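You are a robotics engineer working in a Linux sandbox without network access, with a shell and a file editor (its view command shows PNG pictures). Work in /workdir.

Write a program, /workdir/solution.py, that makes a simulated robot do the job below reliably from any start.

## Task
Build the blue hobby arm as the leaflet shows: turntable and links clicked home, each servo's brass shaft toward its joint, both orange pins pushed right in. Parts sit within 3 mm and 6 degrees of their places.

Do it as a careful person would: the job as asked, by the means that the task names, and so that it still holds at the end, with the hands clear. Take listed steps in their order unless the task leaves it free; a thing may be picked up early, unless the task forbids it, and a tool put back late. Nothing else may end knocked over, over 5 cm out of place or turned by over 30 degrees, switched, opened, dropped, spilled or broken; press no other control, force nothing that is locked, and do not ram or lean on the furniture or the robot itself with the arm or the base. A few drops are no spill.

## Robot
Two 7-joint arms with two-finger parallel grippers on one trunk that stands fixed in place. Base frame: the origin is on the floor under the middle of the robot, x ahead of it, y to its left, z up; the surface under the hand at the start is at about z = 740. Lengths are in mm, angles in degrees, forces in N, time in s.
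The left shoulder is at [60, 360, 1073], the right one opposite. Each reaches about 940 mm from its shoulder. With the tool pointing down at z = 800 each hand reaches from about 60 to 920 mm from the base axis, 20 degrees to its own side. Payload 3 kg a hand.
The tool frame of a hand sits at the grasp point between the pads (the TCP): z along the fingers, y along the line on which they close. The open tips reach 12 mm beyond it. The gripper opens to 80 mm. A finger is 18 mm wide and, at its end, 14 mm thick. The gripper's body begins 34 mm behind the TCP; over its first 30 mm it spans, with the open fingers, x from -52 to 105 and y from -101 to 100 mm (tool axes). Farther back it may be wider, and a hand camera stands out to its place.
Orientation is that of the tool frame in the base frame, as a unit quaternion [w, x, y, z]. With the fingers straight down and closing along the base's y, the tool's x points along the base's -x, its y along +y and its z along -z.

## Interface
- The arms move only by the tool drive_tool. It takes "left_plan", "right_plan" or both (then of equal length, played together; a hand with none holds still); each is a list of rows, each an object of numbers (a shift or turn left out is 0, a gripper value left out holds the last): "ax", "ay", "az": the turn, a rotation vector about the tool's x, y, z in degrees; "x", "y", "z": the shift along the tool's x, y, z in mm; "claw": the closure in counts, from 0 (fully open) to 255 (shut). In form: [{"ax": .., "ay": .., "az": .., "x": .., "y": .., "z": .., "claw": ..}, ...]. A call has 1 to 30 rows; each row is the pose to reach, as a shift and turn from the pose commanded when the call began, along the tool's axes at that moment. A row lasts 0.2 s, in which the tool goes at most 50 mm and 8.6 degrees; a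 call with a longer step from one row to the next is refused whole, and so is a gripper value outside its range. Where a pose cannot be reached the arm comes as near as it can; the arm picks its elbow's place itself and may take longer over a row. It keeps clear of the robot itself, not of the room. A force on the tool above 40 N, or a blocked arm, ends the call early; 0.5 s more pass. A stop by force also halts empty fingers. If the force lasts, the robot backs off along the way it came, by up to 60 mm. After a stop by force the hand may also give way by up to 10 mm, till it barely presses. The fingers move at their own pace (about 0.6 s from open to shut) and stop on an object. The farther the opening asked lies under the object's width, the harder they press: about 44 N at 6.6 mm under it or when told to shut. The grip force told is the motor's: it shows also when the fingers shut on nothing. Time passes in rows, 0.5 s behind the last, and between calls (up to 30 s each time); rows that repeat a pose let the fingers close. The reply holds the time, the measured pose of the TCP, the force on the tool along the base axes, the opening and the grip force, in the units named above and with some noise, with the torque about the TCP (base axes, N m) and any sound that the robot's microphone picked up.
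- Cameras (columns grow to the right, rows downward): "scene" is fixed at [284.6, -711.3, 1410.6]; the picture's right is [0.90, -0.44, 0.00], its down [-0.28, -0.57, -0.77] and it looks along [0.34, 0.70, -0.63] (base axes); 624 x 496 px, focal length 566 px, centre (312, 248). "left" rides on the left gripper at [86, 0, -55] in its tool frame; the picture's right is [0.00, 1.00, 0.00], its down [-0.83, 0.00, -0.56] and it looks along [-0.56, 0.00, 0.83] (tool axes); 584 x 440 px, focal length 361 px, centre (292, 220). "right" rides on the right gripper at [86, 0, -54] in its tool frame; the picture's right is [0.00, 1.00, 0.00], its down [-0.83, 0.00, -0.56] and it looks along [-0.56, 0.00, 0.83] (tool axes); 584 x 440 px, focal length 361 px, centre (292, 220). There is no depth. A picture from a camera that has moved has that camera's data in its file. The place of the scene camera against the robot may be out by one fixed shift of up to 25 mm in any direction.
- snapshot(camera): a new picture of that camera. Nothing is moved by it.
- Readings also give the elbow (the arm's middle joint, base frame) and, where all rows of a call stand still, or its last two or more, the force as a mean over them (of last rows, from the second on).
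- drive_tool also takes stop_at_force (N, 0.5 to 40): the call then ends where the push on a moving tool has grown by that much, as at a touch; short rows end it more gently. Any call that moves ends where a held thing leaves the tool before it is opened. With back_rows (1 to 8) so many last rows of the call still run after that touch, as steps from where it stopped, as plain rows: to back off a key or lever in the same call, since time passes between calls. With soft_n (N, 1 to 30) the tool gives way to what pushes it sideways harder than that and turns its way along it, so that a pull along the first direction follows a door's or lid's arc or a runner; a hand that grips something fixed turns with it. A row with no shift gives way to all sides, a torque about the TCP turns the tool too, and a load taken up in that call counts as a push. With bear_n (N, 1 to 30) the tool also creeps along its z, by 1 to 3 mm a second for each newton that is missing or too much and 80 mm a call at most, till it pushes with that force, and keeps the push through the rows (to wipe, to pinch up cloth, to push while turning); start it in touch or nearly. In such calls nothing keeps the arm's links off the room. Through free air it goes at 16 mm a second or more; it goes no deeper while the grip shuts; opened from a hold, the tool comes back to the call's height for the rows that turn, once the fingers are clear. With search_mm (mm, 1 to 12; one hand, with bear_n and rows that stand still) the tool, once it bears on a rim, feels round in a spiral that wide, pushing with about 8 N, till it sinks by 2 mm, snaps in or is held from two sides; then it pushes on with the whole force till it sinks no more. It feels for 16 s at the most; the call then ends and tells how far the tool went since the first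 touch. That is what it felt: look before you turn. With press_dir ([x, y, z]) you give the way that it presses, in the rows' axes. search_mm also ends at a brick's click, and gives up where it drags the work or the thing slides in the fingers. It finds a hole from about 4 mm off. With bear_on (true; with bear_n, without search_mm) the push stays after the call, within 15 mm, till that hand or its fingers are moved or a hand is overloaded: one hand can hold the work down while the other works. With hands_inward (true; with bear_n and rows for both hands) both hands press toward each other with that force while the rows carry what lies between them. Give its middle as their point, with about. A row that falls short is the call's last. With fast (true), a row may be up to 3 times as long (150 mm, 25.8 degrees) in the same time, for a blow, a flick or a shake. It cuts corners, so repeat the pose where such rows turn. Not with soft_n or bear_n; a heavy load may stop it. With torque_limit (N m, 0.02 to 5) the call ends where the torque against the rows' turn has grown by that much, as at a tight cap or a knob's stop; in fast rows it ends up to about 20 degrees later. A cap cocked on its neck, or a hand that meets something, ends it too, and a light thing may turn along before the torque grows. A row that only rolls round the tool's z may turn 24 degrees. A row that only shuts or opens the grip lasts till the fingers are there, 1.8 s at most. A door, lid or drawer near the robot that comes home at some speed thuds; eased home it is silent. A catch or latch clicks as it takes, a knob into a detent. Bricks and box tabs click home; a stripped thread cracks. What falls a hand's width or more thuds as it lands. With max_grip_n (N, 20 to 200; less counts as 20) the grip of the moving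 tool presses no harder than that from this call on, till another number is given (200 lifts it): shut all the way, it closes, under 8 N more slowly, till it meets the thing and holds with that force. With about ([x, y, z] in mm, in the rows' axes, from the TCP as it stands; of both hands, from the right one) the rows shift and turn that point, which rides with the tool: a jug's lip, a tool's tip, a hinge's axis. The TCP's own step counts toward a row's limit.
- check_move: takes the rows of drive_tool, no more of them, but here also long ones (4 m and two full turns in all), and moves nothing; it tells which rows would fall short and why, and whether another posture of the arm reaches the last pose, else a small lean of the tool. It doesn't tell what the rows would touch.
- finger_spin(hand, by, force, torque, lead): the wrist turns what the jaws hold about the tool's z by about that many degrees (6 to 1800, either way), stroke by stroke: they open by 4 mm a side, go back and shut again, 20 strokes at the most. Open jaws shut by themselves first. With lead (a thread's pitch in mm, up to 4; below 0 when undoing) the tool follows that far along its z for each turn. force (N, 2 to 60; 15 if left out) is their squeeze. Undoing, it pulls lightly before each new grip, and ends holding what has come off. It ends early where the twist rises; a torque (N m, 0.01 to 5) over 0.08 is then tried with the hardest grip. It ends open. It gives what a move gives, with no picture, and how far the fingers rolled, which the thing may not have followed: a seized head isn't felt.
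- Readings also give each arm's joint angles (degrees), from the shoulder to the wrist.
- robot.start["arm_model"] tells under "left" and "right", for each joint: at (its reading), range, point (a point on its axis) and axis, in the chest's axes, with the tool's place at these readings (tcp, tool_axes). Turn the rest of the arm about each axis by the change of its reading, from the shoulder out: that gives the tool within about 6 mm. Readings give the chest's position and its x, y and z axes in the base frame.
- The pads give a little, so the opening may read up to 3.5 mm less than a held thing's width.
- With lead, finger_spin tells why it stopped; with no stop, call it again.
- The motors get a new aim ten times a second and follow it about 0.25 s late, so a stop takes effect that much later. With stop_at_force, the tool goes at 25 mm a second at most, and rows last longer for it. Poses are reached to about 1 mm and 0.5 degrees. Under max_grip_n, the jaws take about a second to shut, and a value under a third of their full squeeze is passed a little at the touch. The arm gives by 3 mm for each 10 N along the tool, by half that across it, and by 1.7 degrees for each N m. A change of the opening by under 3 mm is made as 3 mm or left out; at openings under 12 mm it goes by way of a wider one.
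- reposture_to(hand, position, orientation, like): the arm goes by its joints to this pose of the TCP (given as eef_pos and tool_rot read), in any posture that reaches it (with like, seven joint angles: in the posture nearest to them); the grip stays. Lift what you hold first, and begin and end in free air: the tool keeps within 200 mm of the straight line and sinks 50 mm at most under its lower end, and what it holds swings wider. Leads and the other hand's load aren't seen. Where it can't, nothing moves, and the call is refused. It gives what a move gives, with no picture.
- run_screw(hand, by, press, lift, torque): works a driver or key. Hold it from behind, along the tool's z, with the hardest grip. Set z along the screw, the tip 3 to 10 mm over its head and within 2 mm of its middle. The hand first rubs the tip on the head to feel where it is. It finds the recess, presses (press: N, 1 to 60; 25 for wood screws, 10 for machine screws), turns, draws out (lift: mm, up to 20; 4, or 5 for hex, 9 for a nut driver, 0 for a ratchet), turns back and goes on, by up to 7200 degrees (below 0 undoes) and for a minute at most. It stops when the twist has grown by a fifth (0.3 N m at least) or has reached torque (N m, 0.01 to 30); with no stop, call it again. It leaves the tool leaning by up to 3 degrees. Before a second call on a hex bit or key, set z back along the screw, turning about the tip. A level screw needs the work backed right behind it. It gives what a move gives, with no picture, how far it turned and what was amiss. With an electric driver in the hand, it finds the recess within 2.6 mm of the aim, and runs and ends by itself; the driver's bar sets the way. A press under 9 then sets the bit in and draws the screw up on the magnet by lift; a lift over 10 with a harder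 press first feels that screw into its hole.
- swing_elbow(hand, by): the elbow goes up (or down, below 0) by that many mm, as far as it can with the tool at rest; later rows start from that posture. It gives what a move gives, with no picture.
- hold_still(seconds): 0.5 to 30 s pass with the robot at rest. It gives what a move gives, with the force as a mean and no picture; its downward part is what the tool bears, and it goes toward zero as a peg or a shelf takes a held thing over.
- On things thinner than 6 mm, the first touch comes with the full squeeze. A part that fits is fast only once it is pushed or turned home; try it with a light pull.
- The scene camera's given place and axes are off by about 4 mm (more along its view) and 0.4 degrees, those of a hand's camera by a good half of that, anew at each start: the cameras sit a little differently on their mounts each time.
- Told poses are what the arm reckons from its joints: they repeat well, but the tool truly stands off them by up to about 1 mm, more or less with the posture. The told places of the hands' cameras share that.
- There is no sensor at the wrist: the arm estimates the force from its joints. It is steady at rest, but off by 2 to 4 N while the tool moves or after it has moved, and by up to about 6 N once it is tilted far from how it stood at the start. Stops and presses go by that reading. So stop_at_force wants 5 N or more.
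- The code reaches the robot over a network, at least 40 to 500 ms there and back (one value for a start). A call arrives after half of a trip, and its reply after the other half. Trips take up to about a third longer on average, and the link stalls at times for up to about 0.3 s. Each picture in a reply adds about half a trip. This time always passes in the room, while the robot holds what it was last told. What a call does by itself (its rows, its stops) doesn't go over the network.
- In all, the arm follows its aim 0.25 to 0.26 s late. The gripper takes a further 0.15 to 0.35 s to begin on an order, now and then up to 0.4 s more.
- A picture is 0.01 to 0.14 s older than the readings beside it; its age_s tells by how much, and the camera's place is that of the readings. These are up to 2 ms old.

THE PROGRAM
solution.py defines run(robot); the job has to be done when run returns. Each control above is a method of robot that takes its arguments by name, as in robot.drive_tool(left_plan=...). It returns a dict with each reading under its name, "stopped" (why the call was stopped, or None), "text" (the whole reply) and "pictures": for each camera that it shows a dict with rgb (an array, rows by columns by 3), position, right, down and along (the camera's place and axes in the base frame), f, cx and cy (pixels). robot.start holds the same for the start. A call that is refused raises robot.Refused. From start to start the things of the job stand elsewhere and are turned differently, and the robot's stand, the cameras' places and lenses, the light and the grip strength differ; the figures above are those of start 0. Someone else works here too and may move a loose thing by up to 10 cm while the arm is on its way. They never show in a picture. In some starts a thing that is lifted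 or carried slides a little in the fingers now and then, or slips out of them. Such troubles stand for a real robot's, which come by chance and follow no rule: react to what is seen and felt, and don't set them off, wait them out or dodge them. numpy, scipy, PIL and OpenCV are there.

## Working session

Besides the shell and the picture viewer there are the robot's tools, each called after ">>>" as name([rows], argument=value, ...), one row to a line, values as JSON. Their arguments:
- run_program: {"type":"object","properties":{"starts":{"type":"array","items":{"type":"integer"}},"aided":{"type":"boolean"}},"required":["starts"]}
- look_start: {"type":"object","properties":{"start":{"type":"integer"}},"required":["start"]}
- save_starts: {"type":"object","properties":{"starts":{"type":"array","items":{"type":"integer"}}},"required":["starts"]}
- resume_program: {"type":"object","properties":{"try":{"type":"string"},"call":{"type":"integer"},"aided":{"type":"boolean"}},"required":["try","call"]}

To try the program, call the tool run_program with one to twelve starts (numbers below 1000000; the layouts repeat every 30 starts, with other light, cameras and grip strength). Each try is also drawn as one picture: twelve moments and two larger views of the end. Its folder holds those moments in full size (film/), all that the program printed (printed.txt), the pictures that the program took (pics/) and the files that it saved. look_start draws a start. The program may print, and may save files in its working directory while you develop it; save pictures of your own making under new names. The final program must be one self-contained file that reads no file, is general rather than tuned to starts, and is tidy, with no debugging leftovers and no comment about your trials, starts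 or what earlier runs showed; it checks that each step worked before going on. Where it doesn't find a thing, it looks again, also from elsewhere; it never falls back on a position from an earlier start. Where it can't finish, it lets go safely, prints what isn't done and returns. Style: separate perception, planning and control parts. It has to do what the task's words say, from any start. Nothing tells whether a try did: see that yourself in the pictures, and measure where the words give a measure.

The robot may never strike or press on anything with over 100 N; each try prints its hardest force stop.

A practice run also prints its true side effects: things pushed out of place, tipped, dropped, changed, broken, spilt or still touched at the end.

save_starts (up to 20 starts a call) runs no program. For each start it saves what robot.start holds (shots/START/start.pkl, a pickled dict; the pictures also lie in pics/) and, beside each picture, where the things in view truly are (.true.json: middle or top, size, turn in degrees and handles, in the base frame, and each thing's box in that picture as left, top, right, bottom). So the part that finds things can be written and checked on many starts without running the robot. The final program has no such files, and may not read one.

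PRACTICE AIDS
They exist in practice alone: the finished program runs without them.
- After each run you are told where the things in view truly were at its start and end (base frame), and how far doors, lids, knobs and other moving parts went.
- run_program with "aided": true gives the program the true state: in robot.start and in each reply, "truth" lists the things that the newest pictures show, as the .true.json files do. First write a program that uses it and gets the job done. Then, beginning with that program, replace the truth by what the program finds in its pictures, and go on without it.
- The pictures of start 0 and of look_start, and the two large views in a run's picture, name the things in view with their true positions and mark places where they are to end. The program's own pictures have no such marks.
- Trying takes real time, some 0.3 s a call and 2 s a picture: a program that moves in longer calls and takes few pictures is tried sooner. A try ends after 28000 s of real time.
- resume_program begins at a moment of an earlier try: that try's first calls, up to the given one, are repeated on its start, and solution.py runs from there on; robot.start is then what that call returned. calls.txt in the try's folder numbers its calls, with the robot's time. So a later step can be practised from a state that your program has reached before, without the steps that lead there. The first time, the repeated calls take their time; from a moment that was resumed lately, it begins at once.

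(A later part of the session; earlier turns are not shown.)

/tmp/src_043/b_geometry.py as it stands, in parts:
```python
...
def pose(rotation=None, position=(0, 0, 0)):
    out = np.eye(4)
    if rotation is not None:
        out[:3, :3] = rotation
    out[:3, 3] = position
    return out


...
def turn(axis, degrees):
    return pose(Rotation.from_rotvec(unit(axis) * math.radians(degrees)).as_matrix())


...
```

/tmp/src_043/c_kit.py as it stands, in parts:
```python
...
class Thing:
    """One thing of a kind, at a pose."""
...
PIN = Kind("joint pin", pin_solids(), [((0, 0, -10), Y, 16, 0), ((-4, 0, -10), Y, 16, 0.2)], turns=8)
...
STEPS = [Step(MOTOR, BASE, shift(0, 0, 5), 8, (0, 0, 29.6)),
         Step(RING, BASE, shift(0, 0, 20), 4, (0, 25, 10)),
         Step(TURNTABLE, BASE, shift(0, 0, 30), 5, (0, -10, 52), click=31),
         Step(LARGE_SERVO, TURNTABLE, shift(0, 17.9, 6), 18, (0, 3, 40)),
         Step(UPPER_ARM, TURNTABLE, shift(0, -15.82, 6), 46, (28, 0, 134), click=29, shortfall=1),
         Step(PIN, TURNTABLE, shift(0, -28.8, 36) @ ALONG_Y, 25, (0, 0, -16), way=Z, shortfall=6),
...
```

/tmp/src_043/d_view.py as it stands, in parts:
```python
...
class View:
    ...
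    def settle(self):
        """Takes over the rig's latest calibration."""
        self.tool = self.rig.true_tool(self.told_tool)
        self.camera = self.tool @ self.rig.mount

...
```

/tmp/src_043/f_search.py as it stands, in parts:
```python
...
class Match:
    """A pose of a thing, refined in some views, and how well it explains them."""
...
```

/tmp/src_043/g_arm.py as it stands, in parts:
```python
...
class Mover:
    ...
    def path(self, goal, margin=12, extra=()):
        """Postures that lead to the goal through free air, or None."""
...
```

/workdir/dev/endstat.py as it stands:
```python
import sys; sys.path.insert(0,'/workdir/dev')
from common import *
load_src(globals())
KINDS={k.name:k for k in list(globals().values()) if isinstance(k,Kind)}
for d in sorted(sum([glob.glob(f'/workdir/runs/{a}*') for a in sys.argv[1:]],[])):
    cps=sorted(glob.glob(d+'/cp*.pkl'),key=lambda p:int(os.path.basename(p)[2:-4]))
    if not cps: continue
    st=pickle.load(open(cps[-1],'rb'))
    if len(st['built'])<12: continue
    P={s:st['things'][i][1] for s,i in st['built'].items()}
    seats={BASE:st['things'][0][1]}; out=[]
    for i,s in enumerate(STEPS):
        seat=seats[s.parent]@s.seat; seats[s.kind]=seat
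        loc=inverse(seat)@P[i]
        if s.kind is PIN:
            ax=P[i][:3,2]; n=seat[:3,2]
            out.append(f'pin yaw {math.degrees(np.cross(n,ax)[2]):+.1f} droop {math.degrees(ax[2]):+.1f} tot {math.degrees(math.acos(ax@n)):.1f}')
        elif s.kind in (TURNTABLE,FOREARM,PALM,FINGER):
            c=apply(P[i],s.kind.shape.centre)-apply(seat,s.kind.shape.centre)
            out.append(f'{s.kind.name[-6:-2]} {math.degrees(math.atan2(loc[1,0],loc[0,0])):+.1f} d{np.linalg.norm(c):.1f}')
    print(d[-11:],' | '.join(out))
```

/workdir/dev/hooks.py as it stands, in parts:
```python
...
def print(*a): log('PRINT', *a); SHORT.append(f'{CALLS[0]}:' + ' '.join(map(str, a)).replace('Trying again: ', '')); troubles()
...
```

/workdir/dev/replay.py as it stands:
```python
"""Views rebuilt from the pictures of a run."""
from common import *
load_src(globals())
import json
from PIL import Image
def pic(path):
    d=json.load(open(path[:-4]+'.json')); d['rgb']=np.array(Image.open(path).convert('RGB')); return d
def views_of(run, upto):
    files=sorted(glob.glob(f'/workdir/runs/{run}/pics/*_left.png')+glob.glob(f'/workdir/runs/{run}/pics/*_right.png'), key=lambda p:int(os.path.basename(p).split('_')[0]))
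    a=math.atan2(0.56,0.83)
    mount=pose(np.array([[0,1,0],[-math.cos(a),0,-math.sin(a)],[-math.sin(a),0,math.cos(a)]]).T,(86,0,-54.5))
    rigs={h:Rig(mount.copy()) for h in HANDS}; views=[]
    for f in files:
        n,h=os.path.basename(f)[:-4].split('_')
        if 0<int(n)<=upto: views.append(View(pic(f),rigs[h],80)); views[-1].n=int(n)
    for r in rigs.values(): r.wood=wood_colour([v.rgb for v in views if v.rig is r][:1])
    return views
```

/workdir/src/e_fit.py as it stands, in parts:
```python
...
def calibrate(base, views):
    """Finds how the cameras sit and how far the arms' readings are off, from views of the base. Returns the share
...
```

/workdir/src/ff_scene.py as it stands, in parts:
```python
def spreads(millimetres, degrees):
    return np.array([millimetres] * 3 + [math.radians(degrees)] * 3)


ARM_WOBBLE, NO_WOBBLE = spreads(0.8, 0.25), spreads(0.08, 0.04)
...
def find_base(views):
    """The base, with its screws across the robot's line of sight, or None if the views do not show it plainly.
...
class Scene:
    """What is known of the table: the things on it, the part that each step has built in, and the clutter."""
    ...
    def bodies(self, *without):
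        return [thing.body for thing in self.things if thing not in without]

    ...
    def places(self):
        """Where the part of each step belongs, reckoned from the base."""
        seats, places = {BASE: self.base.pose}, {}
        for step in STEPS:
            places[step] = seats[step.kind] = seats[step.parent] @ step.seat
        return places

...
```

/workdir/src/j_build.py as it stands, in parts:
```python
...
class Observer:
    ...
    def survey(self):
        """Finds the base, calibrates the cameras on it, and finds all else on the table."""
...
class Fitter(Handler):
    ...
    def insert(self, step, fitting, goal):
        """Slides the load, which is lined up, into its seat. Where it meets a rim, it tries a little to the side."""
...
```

```bash
cd /workdir; export OMP_NUM_THREADS=1 OPENBLAS_NUM_THREADS=1; grep -n "PIN = " -A4 src/c_kit.py; cat > dev/pinaxis.py <<'E'
import sys,re; sys.path.insert(0,'/workdir/dev')
from replay import *
for run in sys.argv[1:]:
    views=views_of(run,9999); survey=[v for v in views if v.n<=62][:22]
    base=find_base(survey[:2]); calibrate(base,survey)
    last=views[-16:]
    for v in last: v.settle(); v.opening=0
    sc=Scene(base,0.6); P=sc.places()
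    for s in STEPS: sc.things.append(Thing(s.kind,P[s])); sc.built[s]=sc.things[-1]
    out=[]
    for i in (5,7):
        s=STEPS[i]; part=sc.built[s]
        ms=[Match(PIN,P[s]@turn(Z,a),last,sc.bodies(part),slack=spreads(1.5,4),wobble=ARM_WOBBLE) for a in (0,10,20,30,40,50)]
        m=max(ms,key=lambda m:m.merit); ax=m.pose[:3,2]; n=P[s][:3,2]
        out.append(f'yaw {math.degrees(np.cross(n,ax)[2]):+.1f} droop {math.degrees(ax[2]):+.1f} tot {math.degrees(math.acos(ax@n)):.1f} roll {math.degrees(math.atan2(m.pose[2,1],m.pose[2,0])):.0f} sup {m.support:.2f} n {m.lines}')
    print(run,' | '.join(out),flush=True)
E
python3 dev/pinaxis.py 047_start125 047_start124 047_start128 047_start129 047_start120 047_start123; python3 dev/endstat.py 042 043 | sed 's/|/\n/g' | grep pin | awk '{print $3,$5,$7}' | paste - - | head -24
```

```text
248:PIN = Kind("joint pin", pin_solids(), [((0, 0, -10), Y, 16, 0), ((-4, 0, -10), Y, 16, 0.2)], turns=8)
249-
250-
251-class Step:
252-    """A step of the leaflet: a part goes along its way into a seat on an earlier part, which it passes closely for
047_start125 yaw -0.4 droop +3.0 tot 3.1 roll -124 sup 0.89 n 917 | yaw +0.1 droop +3.3 tot 3.4 roll -124 sup 0.81 n 710
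047_start124 yaw -1.2 droop +3.3 tot 3.5 roll -102 sup 0.81 n 775 | yaw +0.8 droop +3.0 tot 3.2 roll -101 sup 0.82 n 980
047_start128 yaw -0.7 droop +3.3 tot 3.3 roll -102 sup 0.83 n 892 | yaw +1.0 droop +3.0 tot 3.1 roll -123 sup 0.81 n 657
047_start129 yaw -0.6 droop +2.9 tot 3.0 roll -147 sup 0.76 n 821 | yaw +0.2 droop +3.2 tot 3.2 roll -124 sup 0.77 n 859
047_start120 yaw +0.6 droop +3.2 tot 3.2 roll -146 sup 0.80 n 832 | yaw -0.7 droop +3.2 tot 3.3 roll -79 sup 0.83 n 855
047_start123 yaw +0.4 droop +3.2 tot 3.2 roll -146 sup 0.84 n 776 | yaw +0.2 droop +3.2 tot 3.2 roll -146 sup 0.82 n 577
-0.2 +2.8 2.8	-0.4 +2.6 2.6
+1.3 +3.2 3.5	+0.4 +2.6 2.7
-1.0 +2.9 3.1	-0.1 +2.7 2.7
-0.3 +3.3 3.3	+0.4 +2.4 2.4
+1.3 +3.5 3.8	+1.2 +2.7 2.9
+1.7 +3.2 3.6	+1.0 +2.5 2.7
-0.4 +3.0 3.0	+1.0 +2.7 2.8
-1.2 +3.6 3.8	+1.2 +3.0 3.3
-1.3 +3.8 4.1	-0.0 +2.6 2.6
-0.2 +3.7 3.7	-0.0 +2.3 2.3
+0.2 +3.2 3.2	+0.7 +2.3 2.4
-1.0 +3.5 3.6	+0.2 +2.8 2.8
-0.9 +3.7 3.8	+0.6 +3.1 3.1
-1.0 +2.9 3.1	-0.2 +2.7 2.7
+0.4 +3.2 3.2	-0.1 +2.6 2.6
+1.1 +3.1 3.3	+0.4 +2.0 2.1
+0.3 +3.3 3.3	+0.3 +3.2 3.2
-0.7 +3.9 3.9	+0.7 +3.5 3.5
-0.0 +3.1 3.1	+1.2 +3.0 3.2
+0.8 +3.5 3.5	+0.6 +2.5 2.6
```

```bash
cd /workdir; cat src/*.py > solution.py; python3 -m py_compile solution.py; awk 'length>120' solution.py; grep -n "calibrate\|Scene(" solution.py
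```

```text
905:def calibrate(base, views):
1274:    The cameras need not be calibrated, since each view is matched by itself."""
2296:        """Finds the base, calibrates the cameras on it, and finds all else on the table."""
2313:        support = calibrate(base, views)
2316:        self.scene = Scene(base, 0.78 * support)
```

>>> run_program(starts=[126,130,131,132,133,134,135,136,137,138])

```text
start 126: the program ran to its end; ended at 2195 s after 1073 calls; force stops 1, the hardest at 40 N; side effects: none; picture: runs/048_start126/film.png
truly, at the start (base frame, mm): base motor middle [623.0, -169.0, 755.0], turned -110.0 degrees; ring bearing middle [481.0, -32.0, 745.0], turned 39.0 degrees; large servo middle [760.0, 251.0, 760.0], turned -145.0 degrees; small servo middle [583.0, 50.0, 752.0], turned -126.0 degrees; gripper palm middle [717.0, 170.0, 756.0], turned 1.0 degrees; gripper finger middle [681.0, -54.0, 749.0], turned -146.0 degrees; gripper finger middle [611.0, -277.0, 752.0], turned -165.0 degrees; joint pin middle [512.0, 50.0, 748.0], turned -105.0 degrees; joint pin middle [704.0, -126.0, 748.0], turned -110.0 degrees; turntable middle [557.0, 241.0, 766.0], turned -180.0 degrees; upper arm link middle [845.0, 64.0, 759.0], turned -98.0 degrees; forearm link middle [785.0, -103.0, 764.0], turned -90.0 degrees; target cup middle [595.0, -360.0, 762.0], turned 90.0 degrees; target cup middle [595.0, -440.0, 762.0], turned 90.0 degrees; target cup middle [705.0, -360.0, 762.0], turned 90.0 degrees; finger stand middle [668.0, -251.0, 747.0], turned -82.0 degrees
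truly, at the end (base frame, mm): large servo middle [688.0, 64.0, 796.0], turned -90.0 degrees; small servo middle [682.0, 37.0, 887.0], turned -90.0 degrees; gripper palm middle [655.0, -56.0, 908.0], turned -88.0 degrees; gripper finger middle [677.0, -81.0, 914.0], turned -88.0 degrees; gripper finger middle [632.0, -83.0, 914.0], turned -90.0 degrees; joint pin middle [645.0, 65.0, 806.0], turned -91.0 degrees; joint pin middle [645.0, 37.0, 894.0], turned -90.0 degrees; turntable middle [670.0, 65.0, 796.0], turned -90.0 degrees; upper arm link middle [669.0, 48.0, 843.0], turned -90.0 degrees; forearm link middle [654.0, -11.0, 884.0], turned -90.0 degrees; target cup middle [595.0, -360.0, 762.0], turned 90.0 degrees; target cup middle [595.0, -440.0, 762.0], turned 90.0 degrees; target cup middle [705.0, -360.0, 762.0], turned 90.0 degrees; finger stand middle [668.0, -251.0, 747.0], turned -82.0 degrees; target cup middle [705.0, -440.0, 762.0], turned 90.0 degrees; screw pack middle [605.0, 495.0, 748.0], turned -98.0 degrees
truly, parts that move: white spares box right front ear turns from 90 (shut) to 0 (open) degrees: -0 at the start, -0 to -0 on the way, -0 at the end; white spares box right side turns from 90 (shut) to 0 (open) degrees: -0 at the start, -0 to -0 on the way, -0 at the end; white spares box right back ear turns from 90 (shut) to 0 (open) degrees: 0 at the start, 0 to 0 on the way, 0 at the end; white spares box right lid wing turns from 90 (shut) to 0 (open) degrees: 0 at the start, 0 to 0 on the way, 0 at the end; white spares box inner wall turns from 90 (shut) to 0 (open) degrees: -0 at the start, -0 to -0 on the way, -0 at the end
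Trying again: the large servo slipped out.
Trying again: the left arm stopped: stopped (left hand): the held thing left the tool; the commanded pose is now the measured one.
Trying again: the large servo slipped out.
The arm is built.

start 130: the program ran to its end; ended at 2033 s after 1074 calls; force stops 0; side effects: none; picture: runs/048_start130/film.png
truly, at the start (base frame, mm): base motor middle [467.0, 161.0, 755.0], turned 11.0 degrees; ring bearing middle [498.0, 41.0, 745.0], turned -179.0 degrees; large servo middle [673.0, 48.0, 760.0], turned 135.0 degrees; small servo middle [670.0, -110.0, 752.0], turned 100.0 degrees; gripper palm middle [675.0, -380.0, 756.0], turned 30.0 degrees; gripper finger middle [640.0, -164.0, 749.0], turned -153.0 degrees; gripper finger middle [516.0, -37.0, 749.0], turned 173.0 degrees; joint pin middle [430.0, -88.0, 748.0], turned -90.0 degrees; joint pin middle [520.0, -118.0, 748.0], turned -114.0 degrees; turntable middle [696.0, 154.0, 766.0], turned -129.0 degrees; upper arm link middle [756.0, -103.0, 812.0], turned -90.0 degrees; forearm link middle [773.0, -211.0, 752.0], turned 94.0 degrees; screw pack middle [555.0, 395.0, 748.0], turned -98.0 degrees; finger stand middle [565.0, -305.0, 747.0], turned -90.0 degrees; grease tin middle [675.0, 400.0, 748.0], turned -80.0 degrees; target cup middle [545.0, -460.0, 762.0], turned 90.0 degrees
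truly, at the end (base frame, mm): large servo middle [638.0, -35.0, 796.0], turned -90.0 degrees; small servo middle [632.0, -63.0, 887.0], turned -88.0 degrees; gripper palm middle [604.0, -157.0, 908.0], turned -90.0 degrees; gripper finger middle [582.0, -182.0, 914.0], turned -91.0 degrees; gripper finger middle [626.0, -182.0, 914.0], turned -90.0 degrees; joint pin middle [595.0, -63.0, 894.0], turned -87.0 degrees; joint pin middle [595.0, -36.0, 806.0], turned -91.0 degrees; turntable middle [620.0, -35.0, 796.0], turned -90.0 degrees; upper arm link middle [619.0, -52.0, 843.0], turned -90.0 degrees; forearm link middle [604.0, -111.0, 884.0], turned -90.0 degrees; screw pack middle [555.0, 395.0, 748.0], turned -98.0 degrees; finger stand middle [565.0, -305.0, 747.0], turned -90.0 degrees; target cup middle [545.0, -460.0, 762.0], turned 90.0 degrees; white spares box right front ear middle [519.0, 503.0, 741.0], turned to -0.0 degrees (shut 90.0, open 0.0); white spares box right side middle [606.0, 503.0, 741.0], turned to -0.0 degrees (shut 90.0, open 0.0); link stand middle [741.0, -217.0, 753.0], turned -90.0 degrees
truly, parts that move: white spares box inner wall turns from 90 (shut) to 0 (open) degrees: -0 at the start, -0 to -0 on the way, -0 at the end; white spares box wall top turns from 90 (shut) to 0 (open) degrees: -0 at the start, -0 to -0 on the way, -0 at the end; white spares box front wall turns from 90 (shut) to 0 (open) degrees: -0 at the start, -0 to -0 on the way, -0 at the end; white spares box right front ear turns from 90 (shut) to 0 (open) degrees: -0 at the start, -0 to -0 on the way, -0 at the end; white spares box right side turns from 90 (shut) to 0 (open) degrees: -0 at the start, -0 to -0 on the way, -0 at the end; white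 spares box right back ear turns from 90 (shut) to 0 (open) degrees: 0 at the start, 0 to 0 on the way, 0 at the end
Trying again: the gripper palm has slid in the jaws.
The arm is built.

start 131: the program ran to its end; ended at 2014 s after 977 calls; force stops 0; side effects: none; picture: runs/048_start131/film.png
truly, at the start (base frame, mm): base motor middle [508.0, 148.0, 755.0], turned -156.0 degrees; ring bearing middle [492.0, 18.0, 745.0], turned 98.0 degrees; large servo middle [732.0, 105.0, 760.0], turned 114.0 degrees; small servo middle [469.0, -60.0, 752.0], turned -89.0 degrees; gripper palm middle [651.0, -343.0, 756.0], turned -67.0 degrees; gripper finger middle [830.0, -291.0, 749.0], turned 80.0 degrees; gripper finger middle [600.0, -159.0, 749.0], turned -90.0 degrees; joint pin middle [534.0, -124.0, 748.0], turned -109.0 degrees; joint pin middle [411.0, -106.0, 748.0], turned -126.0 degrees; turntable middle [625.0, 163.0, 766.0], turned 95.0 degrees; upper arm link middle [733.0, 15.0, 759.0], turned 8.0 degrees; forearm link middle [690.0, -154.0, 751.0], turned 78.0 degrees; screw pack middle [555.0, 445.0, 748.0], turned -98.0 degrees; grease tin middle [675.0, 450.0, 748.0], turned -80.0 degrees; finger stand middle [565.0, -255.0, 747.0], turned -90.0 degrees; target cup middle [545.0, -410.0, 762.0], turned 90.0 degrees
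truly, at the end (base frame, mm): large servo middle [638.0, 15.0, 796.0], turned -89.0 degrees; small servo middle [633.0, -13.0, 887.0], turned -89.0 degrees; gripper palm middle [606.0, -107.0, 908.0], turned -89.0 degrees; gripper finger middle [628.0, -132.0, 914.0], turned -90.0 degrees; gripper finger middle [583.0, -132.0, 914.0], turned -92.0 degrees; joint pin middle [595.0, 14.0, 806.0], turned -93.0 degrees; joint pin middle [595.0, -13.0, 894.0], turned -89.0 degrees; turntable middle [620.0, 15.0, 796.0], turned -90.0 degrees; upper arm link middle [619.0, -2.0, 843.0], turned -89.0 degrees; forearm link middle [605.0, -61.0, 884.0], turned -89.0 degrees; screw pack middle [555.0, 445.0, 748.0], turned -98.0 degrees; grease tin middle [675.0, 450.0, 748.0], turned -80.0 degrees; finger stand middle [565.0, -255.0, 747.0], turned -90.0 degrees; target cup middle [545.0, -410.0, 762.0], turned 90.0 degrees; target cup middle [655.0, -410.0, 762.0], turned 90.0 degrees; white spares box right side middle [606.0, 553.0, 741.0], turned to -0.0 degrees (shut 90.0, open 0.0)
truly, parts that move: white spares box inner wall turns from 90 (shut) to 0 (open) degrees: -0 at the start, -0 to -0 on the way, -0 at the end; white spares box wall top turns from 90 (shut) to 0 (open) degrees: -0 at the start, -0 to -0 on the way, -0 at the end; white spares box right front ear turns from 90 (shut) to 0 (open) degrees: -0 at the start, -0 to -0 on the way, -0 at the end; white spares box right side turns from 90 (shut) to 0 (open) degrees: -0 at the start, -0 to -0 on the way, -0 at the end; white spares box front wall turns from 90 (shut) to 0 (open) degrees: -0 at the start, -0 to -0 on the way, -0 at the end; white spares box right back ear turns from 90 (shut) to 0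 (open) degrees: 0 at the start, 0 to 0 on the way, 0 at the end
The arm is built.

start 132: the program ran to its end; ended at 1978 s after 980 calls; force stops 0; side effects: none; picture: runs/048_start132/film.png
truly, at the start (base frame, mm): base motor middle [564.0, 171.0, 755.0], turned 56.0 degrees; ring bearing middle [614.0, 104.0, 745.0], turned 84.0 degrees; large servo middle [722.0, 24.0, 760.0], turned 104.0 degrees; small servo middle [439.0, -4.0, 752.0], turned -114.0 degrees; gripper palm middle [626.0, -96.0, 756.0], turned -166.0 degrees; gripper finger middle [873.0, -369.0, 749.0], turned -68.0 degrees; gripper finger middle [532.0, -266.0, 749.0], turned -32.0 degrees; joint pin middle [548.0, -71.0, 748.0], turned -83.0 degrees; joint pin middle [551.0, -168.0, 748.0], turned -110.0 degrees; turntable middle [720.0, 106.0, 766.0], turned -107.0 degrees; upper arm link middle [850.0, -107.0, 767.0], turned -21.0 degrees; forearm link middle [807.0, -263.0, 752.0], turned -147.0 degrees; screw pack middle [605.0, 395.0, 748.0], turned -98.0 degrees; finger stand middle [615.0, -305.0, 747.0], turned -90.0 degrees; target cup middle [595.0, -460.0, 762.0], turned 90.0 degrees; grease tin middle [725.0, 400.0, 748.0], turned -80.0 degrees
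truly, at the end (base frame, mm): large servo middle [688.0, -35.0, 796.0], turned -90.0 degrees; small servo middle [682.0, -63.0, 887.0], turned -90.0 degrees; gripper palm middle [655.0, -156.0, 908.0], turned -90.0 degrees; gripper finger middle [633.0, -181.0, 914.0], turned -90.0 degrees; gripper finger middle [677.0, -181.0, 914.0], turned -90.0 degrees; joint pin middle [645.0, -35.0, 806.0], turned -93.0 degrees; joint pin middle [645.0, -63.0, 894.0], turned -88.0 degrees; turntable middle [670.0, -35.0, 796.0], turned -90.0 degrees; upper arm link middle [669.0, -52.0, 843.0], turned -90.0 degrees; forearm link middle [654.0, -110.0, 884.0], turned -90.0 degrees; finger stand middle [615.0, -305.0, 747.0], turned -90.0 degrees; target cup middle [595.0, -460.0, 762.0], turned 90.0 degrees; grease tin middle [725.0, 400.0, 748.0], turned -80.0 degrees; target cup middle [705.0, -460.0, 762.0], turned 90.0 degrees; white spares box right front ear middle [569.0, 503.0, 741.0], turned to -0.0 degrees (shut 90.0, open 0.0); target cup middle [595.0, -540.0, 762.0], turned 90.0 degrees
truly, parts that move: white spares box inner wall turns from 90 (shut) to 0 (open) degrees: -0 at the start, -0 to -0 on the way, -0 at the end; white spares box wall top turns from 90 (shut) to 0 (open) degrees: -0 at the start, -0 to -0 on the way, -0 at the end; white spares box right front ear turns from 90 (shut) to 0 (open) degrees: -0 at the start, -0 to -0 on the way, -0 at the end; white spares box right side turns from 90 (shut) to 0 (open) degrees: -0 at the start, -0 to -0 on the way, -0 at the end; white spares box right back ear turns from 90 (shut) to 0 (open) degrees: 0 at the start, 0 to 0 on the way, 0 at the end; white spares box front wall turns from 90 (shut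) to 0 (open) degrees: -0 at the start, -0 to -0 on the way, -0 at the end; white spares box right lid wing turns from 90 (shut) to 0 (open) degrees: 0 at the start, 0 to 0 on the way, 0 at the end
Trying again: the ring bearing is not where it was.
The arm is built.

start 133: the program ran to its end; ended at 2182 s after 1057 calls; force stops 0; side effects: none; picture: runs/048_start133/film.png
truly, at the start (base frame, mm): base motor middle [627.0, -130.0, 755.0], turned -142.0 degrees; ring bearing middle [518.0, 138.0, 745.0], turned 94.0 degrees; large servo middle [664.0, 9.0, 760.0], turned -160.0 degrees; small servo middle [546.0, -104.0, 752.0], turned -96.0 degrees; gripper palm middle [636.0, -389.0, 756.0], turned 179.0 degrees; gripper finger middle [586.0, -372.0, 749.0], turned 102.0 degrees; gripper finger middle [452.0, -105.0, 749.0], turned 168.0 degrees; joint pin middle [508.0, -49.0, 748.0], turned -88.0 degrees; joint pin middle [496.0, -201.0, 748.0], turned -91.0 degrees; turntable middle [640.0, 127.0, 766.0], turned -83.0 degrees; upper arm link middle [757.0, -8.0, 762.0], turned 74.0 degrees; forearm link middle [717.0, -211.0, 752.0], turned -110.0 degrees; finger stand middle [565.0, -305.0, 747.0], turned -90.0 degrees; target cup middle [545.0, -460.0, 762.0], turned 90.0 degrees; screw pack middle [555.0, 395.0, 748.0], turned -98.0 degrees; target cup middle [655.0, -460.0, 762.0], turned 90.0 degrees
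truly, at the end (base frame, mm): large servo middle [638.0, -35.0, 796.0], turned -90.0 degrees; small servo middle [632.0, -63.0, 887.0], turned -90.0 degrees; gripper palm middle [604.0, -156.0, 908.0], turned -88.0 degrees; gripper finger middle [582.0, -182.0, 914.0], turned -89.0 degrees; gripper finger middle [626.0, -181.0, 914.0], turned -88.0 degrees; joint pin middle [595.0, -35.0, 806.0], turned -91.0 degrees; joint pin middle [594.0, -63.0, 894.0], turned -87.0 degrees; turntable middle [620.0, -35.0, 796.0], turned -90.0 degrees; upper arm link middle [619.0, -52.0, 843.0], turned -90.0 degrees; forearm link middle [604.0, -110.0, 884.0], turned -90.0 degrees; finger stand middle [565.0, -305.0, 747.0], turned -90.0 degrees; target cup middle [545.0, -460.0, 762.0], turned 90.0 degrees; screw pack middle [555.0, 395.0, 748.0], turned -98.0 degrees; target cup middle [655.0, -460.0, 762.0], turned 90.0 degrees; target cup middle [545.0, -540.0, 762.0], turned 90.0 degrees; target cup middle [655.0, -540.0, 762.0], turned 90.0 degrees
truly, parts that move: white spares box inner wall turns from 90 (shut) to 0 (open) degrees: -0 at the start, -0 to -0 on the way, -0 at the end; white spares box wall top turns from 90 (shut) to 0 (open) degrees: -0 at the start, -0 to -0 on the way, -0 at the end; white spares box front wall turns from 90 (shut) to 0 (open) degrees: -0 at the start, -0 to -0 on the way, -0 at the end; white spares box right front ear turns from 90 (shut) to 0 (open) degrees: -0 at the start, -0 to -0 on the way, -0 at the end; white spares box right side turns from 90 (shut) to 0 (open) degrees: -0 at the start, -0 to -0 on the way, -0 at the end; white spares box right back ear turns from 90 (shut) to 0 (open) degrees: 0 at the start, 0 to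 0 on the way, 0 at the end
The arm is built.

start 134: the program ran to its end; ended at 2401 s after 1062 calls; force stops 0; side effects: none; picture: runs/048_start134/film.png
truly, at the start (base frame, mm): base motor middle [556.0, 110.0, 755.0], turned -159.0 degrees; ring bearing middle [440.0, -82.0, 745.0], turned 174.0 degrees; large servo middle [788.0, 123.0, 760.0], turned -137.0 degrees; small servo middle [523.0, -38.0, 752.0], turned 178.0 degrees; gripper palm middle [664.0, -317.0, 756.0], turned 32.0 degrees; gripper finger middle [621.0, -79.0, 749.0], turned 108.0 degrees; gripper finger middle [643.0, -186.0, 749.0], turned -85.0 degrees; joint pin middle [448.0, 6.0, 748.0], turned -90.0 degrees; joint pin middle [456.0, -162.0, 748.0], turned -105.0 degrees; turntable middle [686.0, 189.0, 766.0], turned -109.0 degrees; upper arm link middle [736.0, 46.0, 759.0], turned -174.0 degrees; forearm link middle [771.0, -77.0, 752.0], turned -59.0 degrees; finger stand middle [565.0, -255.0, 747.0], turned -90.0 degrees; target cup middle [545.0, -410.0, 762.0], turned 90.0 degrees; grease tin middle [675.0, 450.0, 748.0], turned -80.0 degrees; link stand middle [735.0, -135.0, 753.0], turned -90.0 degrees
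truly, at the end (base frame, mm): ring bearing middle [620.0, 15.0, 765.0], turned -148.0 degrees; large servo middle [638.0, 15.0, 796.0], turned -90.0 degrees; small servo middle [633.0, -13.0, 887.0], turned -90.0 degrees; gripper palm middle [604.0, -107.0, 908.0], turned -90.0 degrees; gripper finger middle [625.0, -132.0, 914.0], turned -91.0 degrees; gripper finger middle [581.0, -131.0, 914.0], turned -90.0 degrees; joint pin middle [595.0, 15.0, 806.0], turned -93.0 degrees; joint pin middle [595.0, -14.0, 894.0], turned -89.0 degrees; turntable middle [620.0, 15.0, 796.0], turned -90.0 degrees; upper arm link middle [619.0, -2.0, 843.0], turned -90.0 degrees; forearm link middle [604.0, -61.0, 884.0], turned -90.0 degrees; finger stand middle [565.0, -255.0, 747.0], turned -90.0 degrees; target cup middle [545.0, -410.0, 762.0], turned 90.0 degrees; grease tin middle [675.0, 450.0, 748.0], turned -80.0 degrees; link stand middle [735.0, -135.0, 753.0], turned -90.0 degrees; screw pack middle [555.0, 445.0, 748.0], turned -98.0 degrees
truly, parts that move: white spares box inner wall turns from 90 (shut) to 0 (open) degrees: -0 at the start, -0 to -0 on the way, -0 at the end; white spares box wall top turns from 90 (shut) to 0 (open) degrees: -0 at the start, -0 to -0 on the way, -0 at the end; white spares box right front ear turns from 90 (shut) to 0 (open) degrees: -0 at the start, -0 to -0 on the way, -0 at the end; white spares box right side turns from 90 (shut) to 0 (open) degrees: -0 at the start, -0 to -0 on the way, -0 at the end; white spares box front wall turns from 90 (shut) to 0 (open) degrees: -0 at the start, -0 to -0 on the way, -0 at the end; white spares box right back ear turns from 90 (shut) to 0 (open) degrees: 0 at the start, 0 to 0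 on the way, 0 at the end
Trying again: the forearm has slid in the jaws.
Trying again: the gripper palm has slid in the jaws.
The arm is built.

start 135: the program ran to its end; ended at 2127 s after 1020 calls; force stops 0; side effects: none; picture: runs/048_start135/film.png
truly, at the start (base frame, mm): base motor middle [689.0, 67.0, 755.0], turned -112.0 degrees; ring bearing middle [450.0, 96.0, 745.0], turned 170.0 degrees; large servo middle [743.0, 160.0, 760.0], turned -51.0 degrees; small servo middle [600.0, -131.0, 752.0], turned -18.0 degrees; gripper palm middle [423.0, -82.0, 756.0], turned -25.0 degrees; gripper finger middle [617.0, 34.0, 746.0], turned 41.0 degrees; gripper finger middle [638.0, -244.0, 749.0], turned -115.0 degrees; joint pin middle [500.0, -143.0, 748.0], turned -116.0 degrees; joint pin middle [539.0, -202.0, 748.0], turned -107.0 degrees; turntable middle [558.0, 142.0, 766.0], turned 72.0 degrees; upper arm link middle [738.0, 0.0, 767.0], turned 106.0 degrees; forearm link middle [779.0, -267.0, 751.0], turned 90.0 degrees; finger stand middle [565.0, -305.0, 747.0], turned -90.0 degrees; link stand middle [742.0, -217.0, 753.0], turned -87.0 degrees; screw pack middle [555.0, 395.0, 748.0], turned -98.0 degrees; target cup middle [655.0, -460.0, 762.0], turned 90.0 degrees
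truly, at the end (base frame, mm): large servo middle [638.0, -35.0, 796.0], turned -90.0 degrees; small servo middle [632.0, -63.0, 887.0], turned -89.0 degrees; gripper palm middle [604.0, -156.0, 908.0], turned -88.0 degrees; gripper finger middle [627.0, -181.0, 914.0], turned -85.0 degrees; gripper finger middle [582.0, -182.0, 914.0], turned -88.0 degrees; joint pin middle [595.0, -35.0, 806.0], turned -93.0 degrees; joint pin middle [595.0, -62.0, 894.0], turned -90.0 degrees; turntable middle [620.0, -35.0, 796.0], turned -90.0 degrees; upper arm link middle [619.0, -52.0, 843.0], turned -90.0 degrees; forearm link middle [604.0, -110.0, 884.0], turned -90.0 degrees; finger stand middle [565.0, -305.0, 747.0], turned -90.0 degrees; link stand middle [742.0, -217.0, 753.0], turned -87.0 degrees; screw pack middle [555.0, 395.0, 748.0], turned -98.0 degrees; target cup middle [655.0, -460.0, 762.0], turned 90.0 degrees; grease tin middle [675.0, 400.0, 748.0], turned -80.0 degrees; target cup middle [545.0, -460.0, 762.0], turned 90.0 degrees
truly, parts that move: white spares box inner wall turns from 90 (shut) to 0 (open) degrees: -0 at the start, -0 to -0 on the way, -0 at the end; white spares box wall top turns from 90 (shut) to 0 (open) degrees: -0 at the start, -0 to -0 on the way, -0 at the end; white spares box front wall turns from 90 (shut) to 0 (open) degrees: -0 at the start, -0 to -0 on the way, -0 at the end; white spares box right front ear turns from 90 (shut) to 0 (open) degrees: -0 at the start, -0 to -0 on the way, -0 at the end; white spares box right side turns from 90 (shut) to 0 (open) degrees: -0 at the start, -0 to -0 on the way, -0 at the end; white spares box right back ear turns from 90 (shut) to 0 (open) degrees: 0 at the start, 0 to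 0 on the way, 0 at the end
The arm is built.

start 136: the program ran to its end; ended at 1969 s after 998 calls; force stops 0; side effects: none; picture: runs/048_start136/film.png
truly, at the start (base frame, mm): base motor middle [524.0, -7.0, 755.0], turned -48.0 degrees; ring bearing middle [577.0, 74.0, 745.0], turned -115.0 degrees; large servo middle [707.0, 11.0, 760.0], turned 152.0 degrees; small servo middle [562.0, -139.0, 752.0], turned -72.0 degrees; gripper palm middle [653.0, -378.0, 756.0], turned 155.0 degrees; gripper finger middle [443.0, -393.0, 752.0], turned -22.0 degrees; gripper finger middle [471.0, -134.0, 749.0], turned 107.0 degrees; joint pin middle [598.0, -261.0, 748.0], turned -56.0 degrees; joint pin middle [663.0, -287.0, 748.0], turned -97.0 degrees; turntable middle [729.0, 123.0, 766.0], turned 122.0 degrees; upper arm link middle [750.0, -121.0, 812.0], turned -90.0 degrees; forearm link middle [774.0, -246.0, 750.0], turned -81.0 degrees; grease tin middle [675.0, 350.0, 748.0], turned -80.0 degrees; screw pack middle [555.0, 345.0, 748.0], turned -98.0 degrees; link stand middle [735.0, -235.0, 753.0], turned -90.0 degrees; finger stand middle [453.0, -362.0, 747.0], turned -79.0 degrees
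truly, at the end (base frame, mm): large servo middle [638.0, -85.0, 796.0], turned -90.0 degrees; small servo middle [632.0, -113.0, 887.0], turned -90.0 degrees; gripper palm middle [605.0, -206.0, 908.0], turned -91.0 degrees; gripper finger middle [583.0, -232.0, 914.0], turned -91.0 degrees; gripper finger middle [627.0, -232.0, 914.0], turned -90.0 degrees; joint pin middle [595.0, -85.0, 806.0], turned -91.0 degrees; joint pin middle [595.0, -113.0, 894.0], turned -90.0 degrees; turntable middle [620.0, -85.0, 796.0], turned -90.0 degrees; upper arm link middle [619.0, -102.0, 843.0], turned -90.0 degrees; forearm link middle [605.0, -160.0, 884.0], turned -89.0 degrees; grease tin middle [675.0, 350.0, 748.0], turned -80.0 degrees; screw pack middle [555.0, 345.0, 748.0], turned -98.0 degrees; link stand middle [735.0, -235.0, 753.0], turned -90.0 degrees; finger stand middle [453.0, -362.0, 747.0], turned -79.0 degrees; target cup middle [655.0, -510.0, 762.0], turned 90.0 degrees; target cup middle [545.0, -510.0, 762.0], turned 90.0 degrees
truly, parts that move: white spares box right front ear turns from 90 (shut) to 0 (open) degrees: -0 at the start, -0 to -0 on the way, -0 at the end; white spares box right side turns from 90 (shut) to 0 (open) degrees: -0 at the start, -0 to -0 on the way, -0 at the end; white spares box inner wall turns from 90 (shut) to 0 (open) degrees: -0 at the start, -0 to -0 on the way, -0 at the end; white spares box wall top turns from 90 (shut) to 0 (open) degrees: -0 at the start, -0 to -0 on the way, -0 at the end; white spares box front wall turns from 90 (shut) to 0 (open) degrees: -0 at the start, -0 to -0 on the way, -0 at the end; white spares box left front ear turns from 90 (shut) to 0 (open) degrees: -0 at the start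, -0 to -0 on the way, -0 at the end
Trying again: the right arm stopped: stopped (right hand): the held thing left the tool; the commanded pose is now the measured one.
Trying again: the small servo slipped out.
Trying again: the ring bearing is not where it was.
Trying again: the gripper finger slipped out.
The arm is built.

start 137: the program ran to its end; ended at 2341 s after 1042 calls; force stops 0; side effects: none; picture: runs/048_start137/film.png
truly, at the start (base frame, mm): base motor middle [697.0, -94.0, 755.0], turned 18.0 degrees; ring bearing middle [569.0, 149.0, 745.0], turned 58.0 degrees; large servo middle [808.0, 87.0, 760.0], turned 14.0 degrees; small servo middle [604.0, 57.0, 752.0], turned 1.0 degrees; gripper palm middle [853.0, -291.0, 760.0], turned 70.0 degrees; gripper finger middle [515.0, 3.0, 749.0], turned -176.0 degrees; gripper finger middle [756.0, -59.0, 749.0], turned -73.0 degrees; joint pin middle [604.0, -31.0, 748.0], turned -127.0 degrees; joint pin middle [565.0, -94.0, 748.0], turned -63.0 degrees; turntable middle [692.0, 146.0, 766.0], turned 40.0 degrees; upper arm link middle [826.0, -14.0, 761.0], turned 127.0 degrees; forearm link middle [839.0, -155.0, 753.0], turned 2.0 degrees; finger stand middle [665.0, -255.0, 747.0], turned -90.0 degrees; target cup middle [645.0, -410.0, 762.0], turned 90.0 degrees; target cup middle [645.0, -490.0, 762.0], turned 90.0 degrees; target cup middle [755.0, -410.0, 762.0], turned 90.0 degrees
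truly, at the end (base frame, mm): ring bearing middle [720.0, 16.0, 765.0], turned 73.0 degrees; large servo middle [738.0, 16.0, 796.0], turned -90.0 degrees; small servo middle [732.0, -13.0, 887.0], turned -89.0 degrees; gripper palm middle [705.0, -106.0, 908.0], turned -91.0 degrees; gripper finger middle [727.0, -132.0, 914.0], turned -90.0 degrees; gripper finger middle [683.0, -132.0, 914.0], turned -90.0 degrees; joint pin middle [695.0, 15.0, 806.0], turned -93.0 degrees; joint pin middle [695.0, -13.0, 894.0], turned -89.0 degrees; turntable middle [720.0, 15.0, 796.0], turned -90.0 degrees; upper arm link middle [719.0, -2.0, 843.0], turned -89.0 degrees; forearm link middle [705.0, -60.0, 884.0], turned -89.0 degrees; finger stand middle [665.0, -255.0, 747.0], turned -90.0 degrees; target cup middle [645.0, -410.0, 762.0], turned 90.0 degrees; target cup middle [645.0, -490.0, 762.0], turned 90.0 degrees; target cup middle [755.0, -410.0, 762.0], turned 90.0 degrees; link stand middle [835.0, -135.0, 753.0], turned -90.0 degrees
truly, parts that move: white spares box right front ear turns from 90 (shut) to 0 (open) degrees: -0 at the start, -0 to -0 on the way, -0 at the end; white spares box right side turns from 90 (shut) to 0 (open) degrees: -0 at the start, -0 to -0 on the way, -0 at the end; white spares box right back ear turns from 90 (shut) to 0 (open) degrees: 0 at the start, 0 to 0 on the way, 0 at the end; white spares box right lid wing turns from 90 (shut) to 0 (open) degrees: 0 at the start, 0 to 0 on the way, 0 at the end
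The arm is built.

start 138: the program ran to its end; ended at 2016 s after 1059 calls; force stops 0; side effects: none; picture: runs/048_start138/film.png
truly, at the start (base frame, mm): base motor middle [531.0, -22.0, 755.0], turned -14.0 degrees; ring bearing middle [557.0, 151.0, 745.0], turned -34.0 degrees; large servo middle [711.0, 134.0, 760.0], turned 80.0 degrees; small servo middle [459.0, -116.0, 752.0], turned 38.0 degrees; gripper palm middle [757.0, -343.0, 756.0], turned -44.0 degrees; gripper finger middle [654.0, 19.0, 752.0], turned -141.0 degrees; gripper finger middle [647.0, -95.0, 749.0], turned 133.0 degrees; joint pin middle [452.0, -58.0, 748.0], turned -74.0 degrees; joint pin middle [586.0, -61.0, 748.0], turned -87.0 degrees; turntable middle [674.0, 246.0, 766.0], turned -134.0 degrees; upper arm link middle [724.0, 50.0, 759.0], turned -144.0 degrees; forearm link middle [726.0, -130.0, 754.0], turned -80.0 degrees; finger stand middle [565.0, -255.0, 747.0], turned -90.0 degrees; target cup middle [545.0, -410.0, 762.0], turned 90.0 degrees; target cup middle [655.0, -410.0, 762.0], turned 90.0 degrees; target cup middle [545.0, -490.0, 762.0], turned 90.0 degrees
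truly, at the end (base frame, mm): large servo middle [638.0, 15.0, 796.0], turned -90.0 degrees; small servo middle [632.0, -13.0, 887.0], turned -90.0 degrees; gripper palm middle [605.0, -106.0, 908.0], turned -91.0 degrees; gripper finger middle [583.0, -132.0, 914.0], turned -90.0 degrees; gripper finger middle [626.0, -132.0, 914.0], turned -91.0 degrees; joint pin middle [595.0, 15.0, 806.0], turned -91.0 degrees; joint pin middle [595.0, -13.0, 894.0], turned -89.0 degrees; turntable middle [620.0, 15.0, 796.0], turned -90.0 degrees; upper arm link middle [619.0, -2.0, 843.0], turned -90.0 degrees; forearm link middle [604.0, -61.0, 884.0], turned -90.0 degrees; finger stand middle [565.0, -255.0, 747.0], turned -90.0 degrees; target cup middle [545.0, -410.0, 762.0], turned 90.0 degrees; target cup middle [655.0, -410.0, 762.0], turned 90.0 degrees; target cup middle [545.0, -490.0, 762.0], turned 90.0 degrees; target cup middle [655.0, -490.0, 762.0], turned 90.0 degrees; link stand middle [750.0, -117.0, 753.0], turned -93.0 degrees
truly, parts that move: white spares box inner wall turns from 90 (shut) to 0 (open) degrees: -0 at the start, -0 to -0 on the way, -0 at the end; white spares box wall top turns from 90 (shut) to 0 (open) degrees: -0 at the start, -0 to -0 on the way, -0 at the end; white spares box right front ear turns from 90 (shut) to 0 (open) degrees: -0 at the start, -0 to -0 on the way, -0 at the end; white spares box right side turns from 90 (shut) to 0 (open) degrees: -0 at the start, -0 to -0 on the way, -0 at the end; white spares box right back ear turns from 90 (shut) to 0 (open) degrees: 0 at the start, 0 to 0 on the way, 0 at the end; white spares box right lid wing turns from 90 (shut) to 0 (open) degrees: 0 at the start, 0 to 0 on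 the way, 0 at the end; white spares box front wall turns from 90 (shut) to 0 (open) degrees: -0 at the start, -0 to -0 on the way, -0 at the end
Trying again: the forearm has slid in the jaws.
The arm is built.
```

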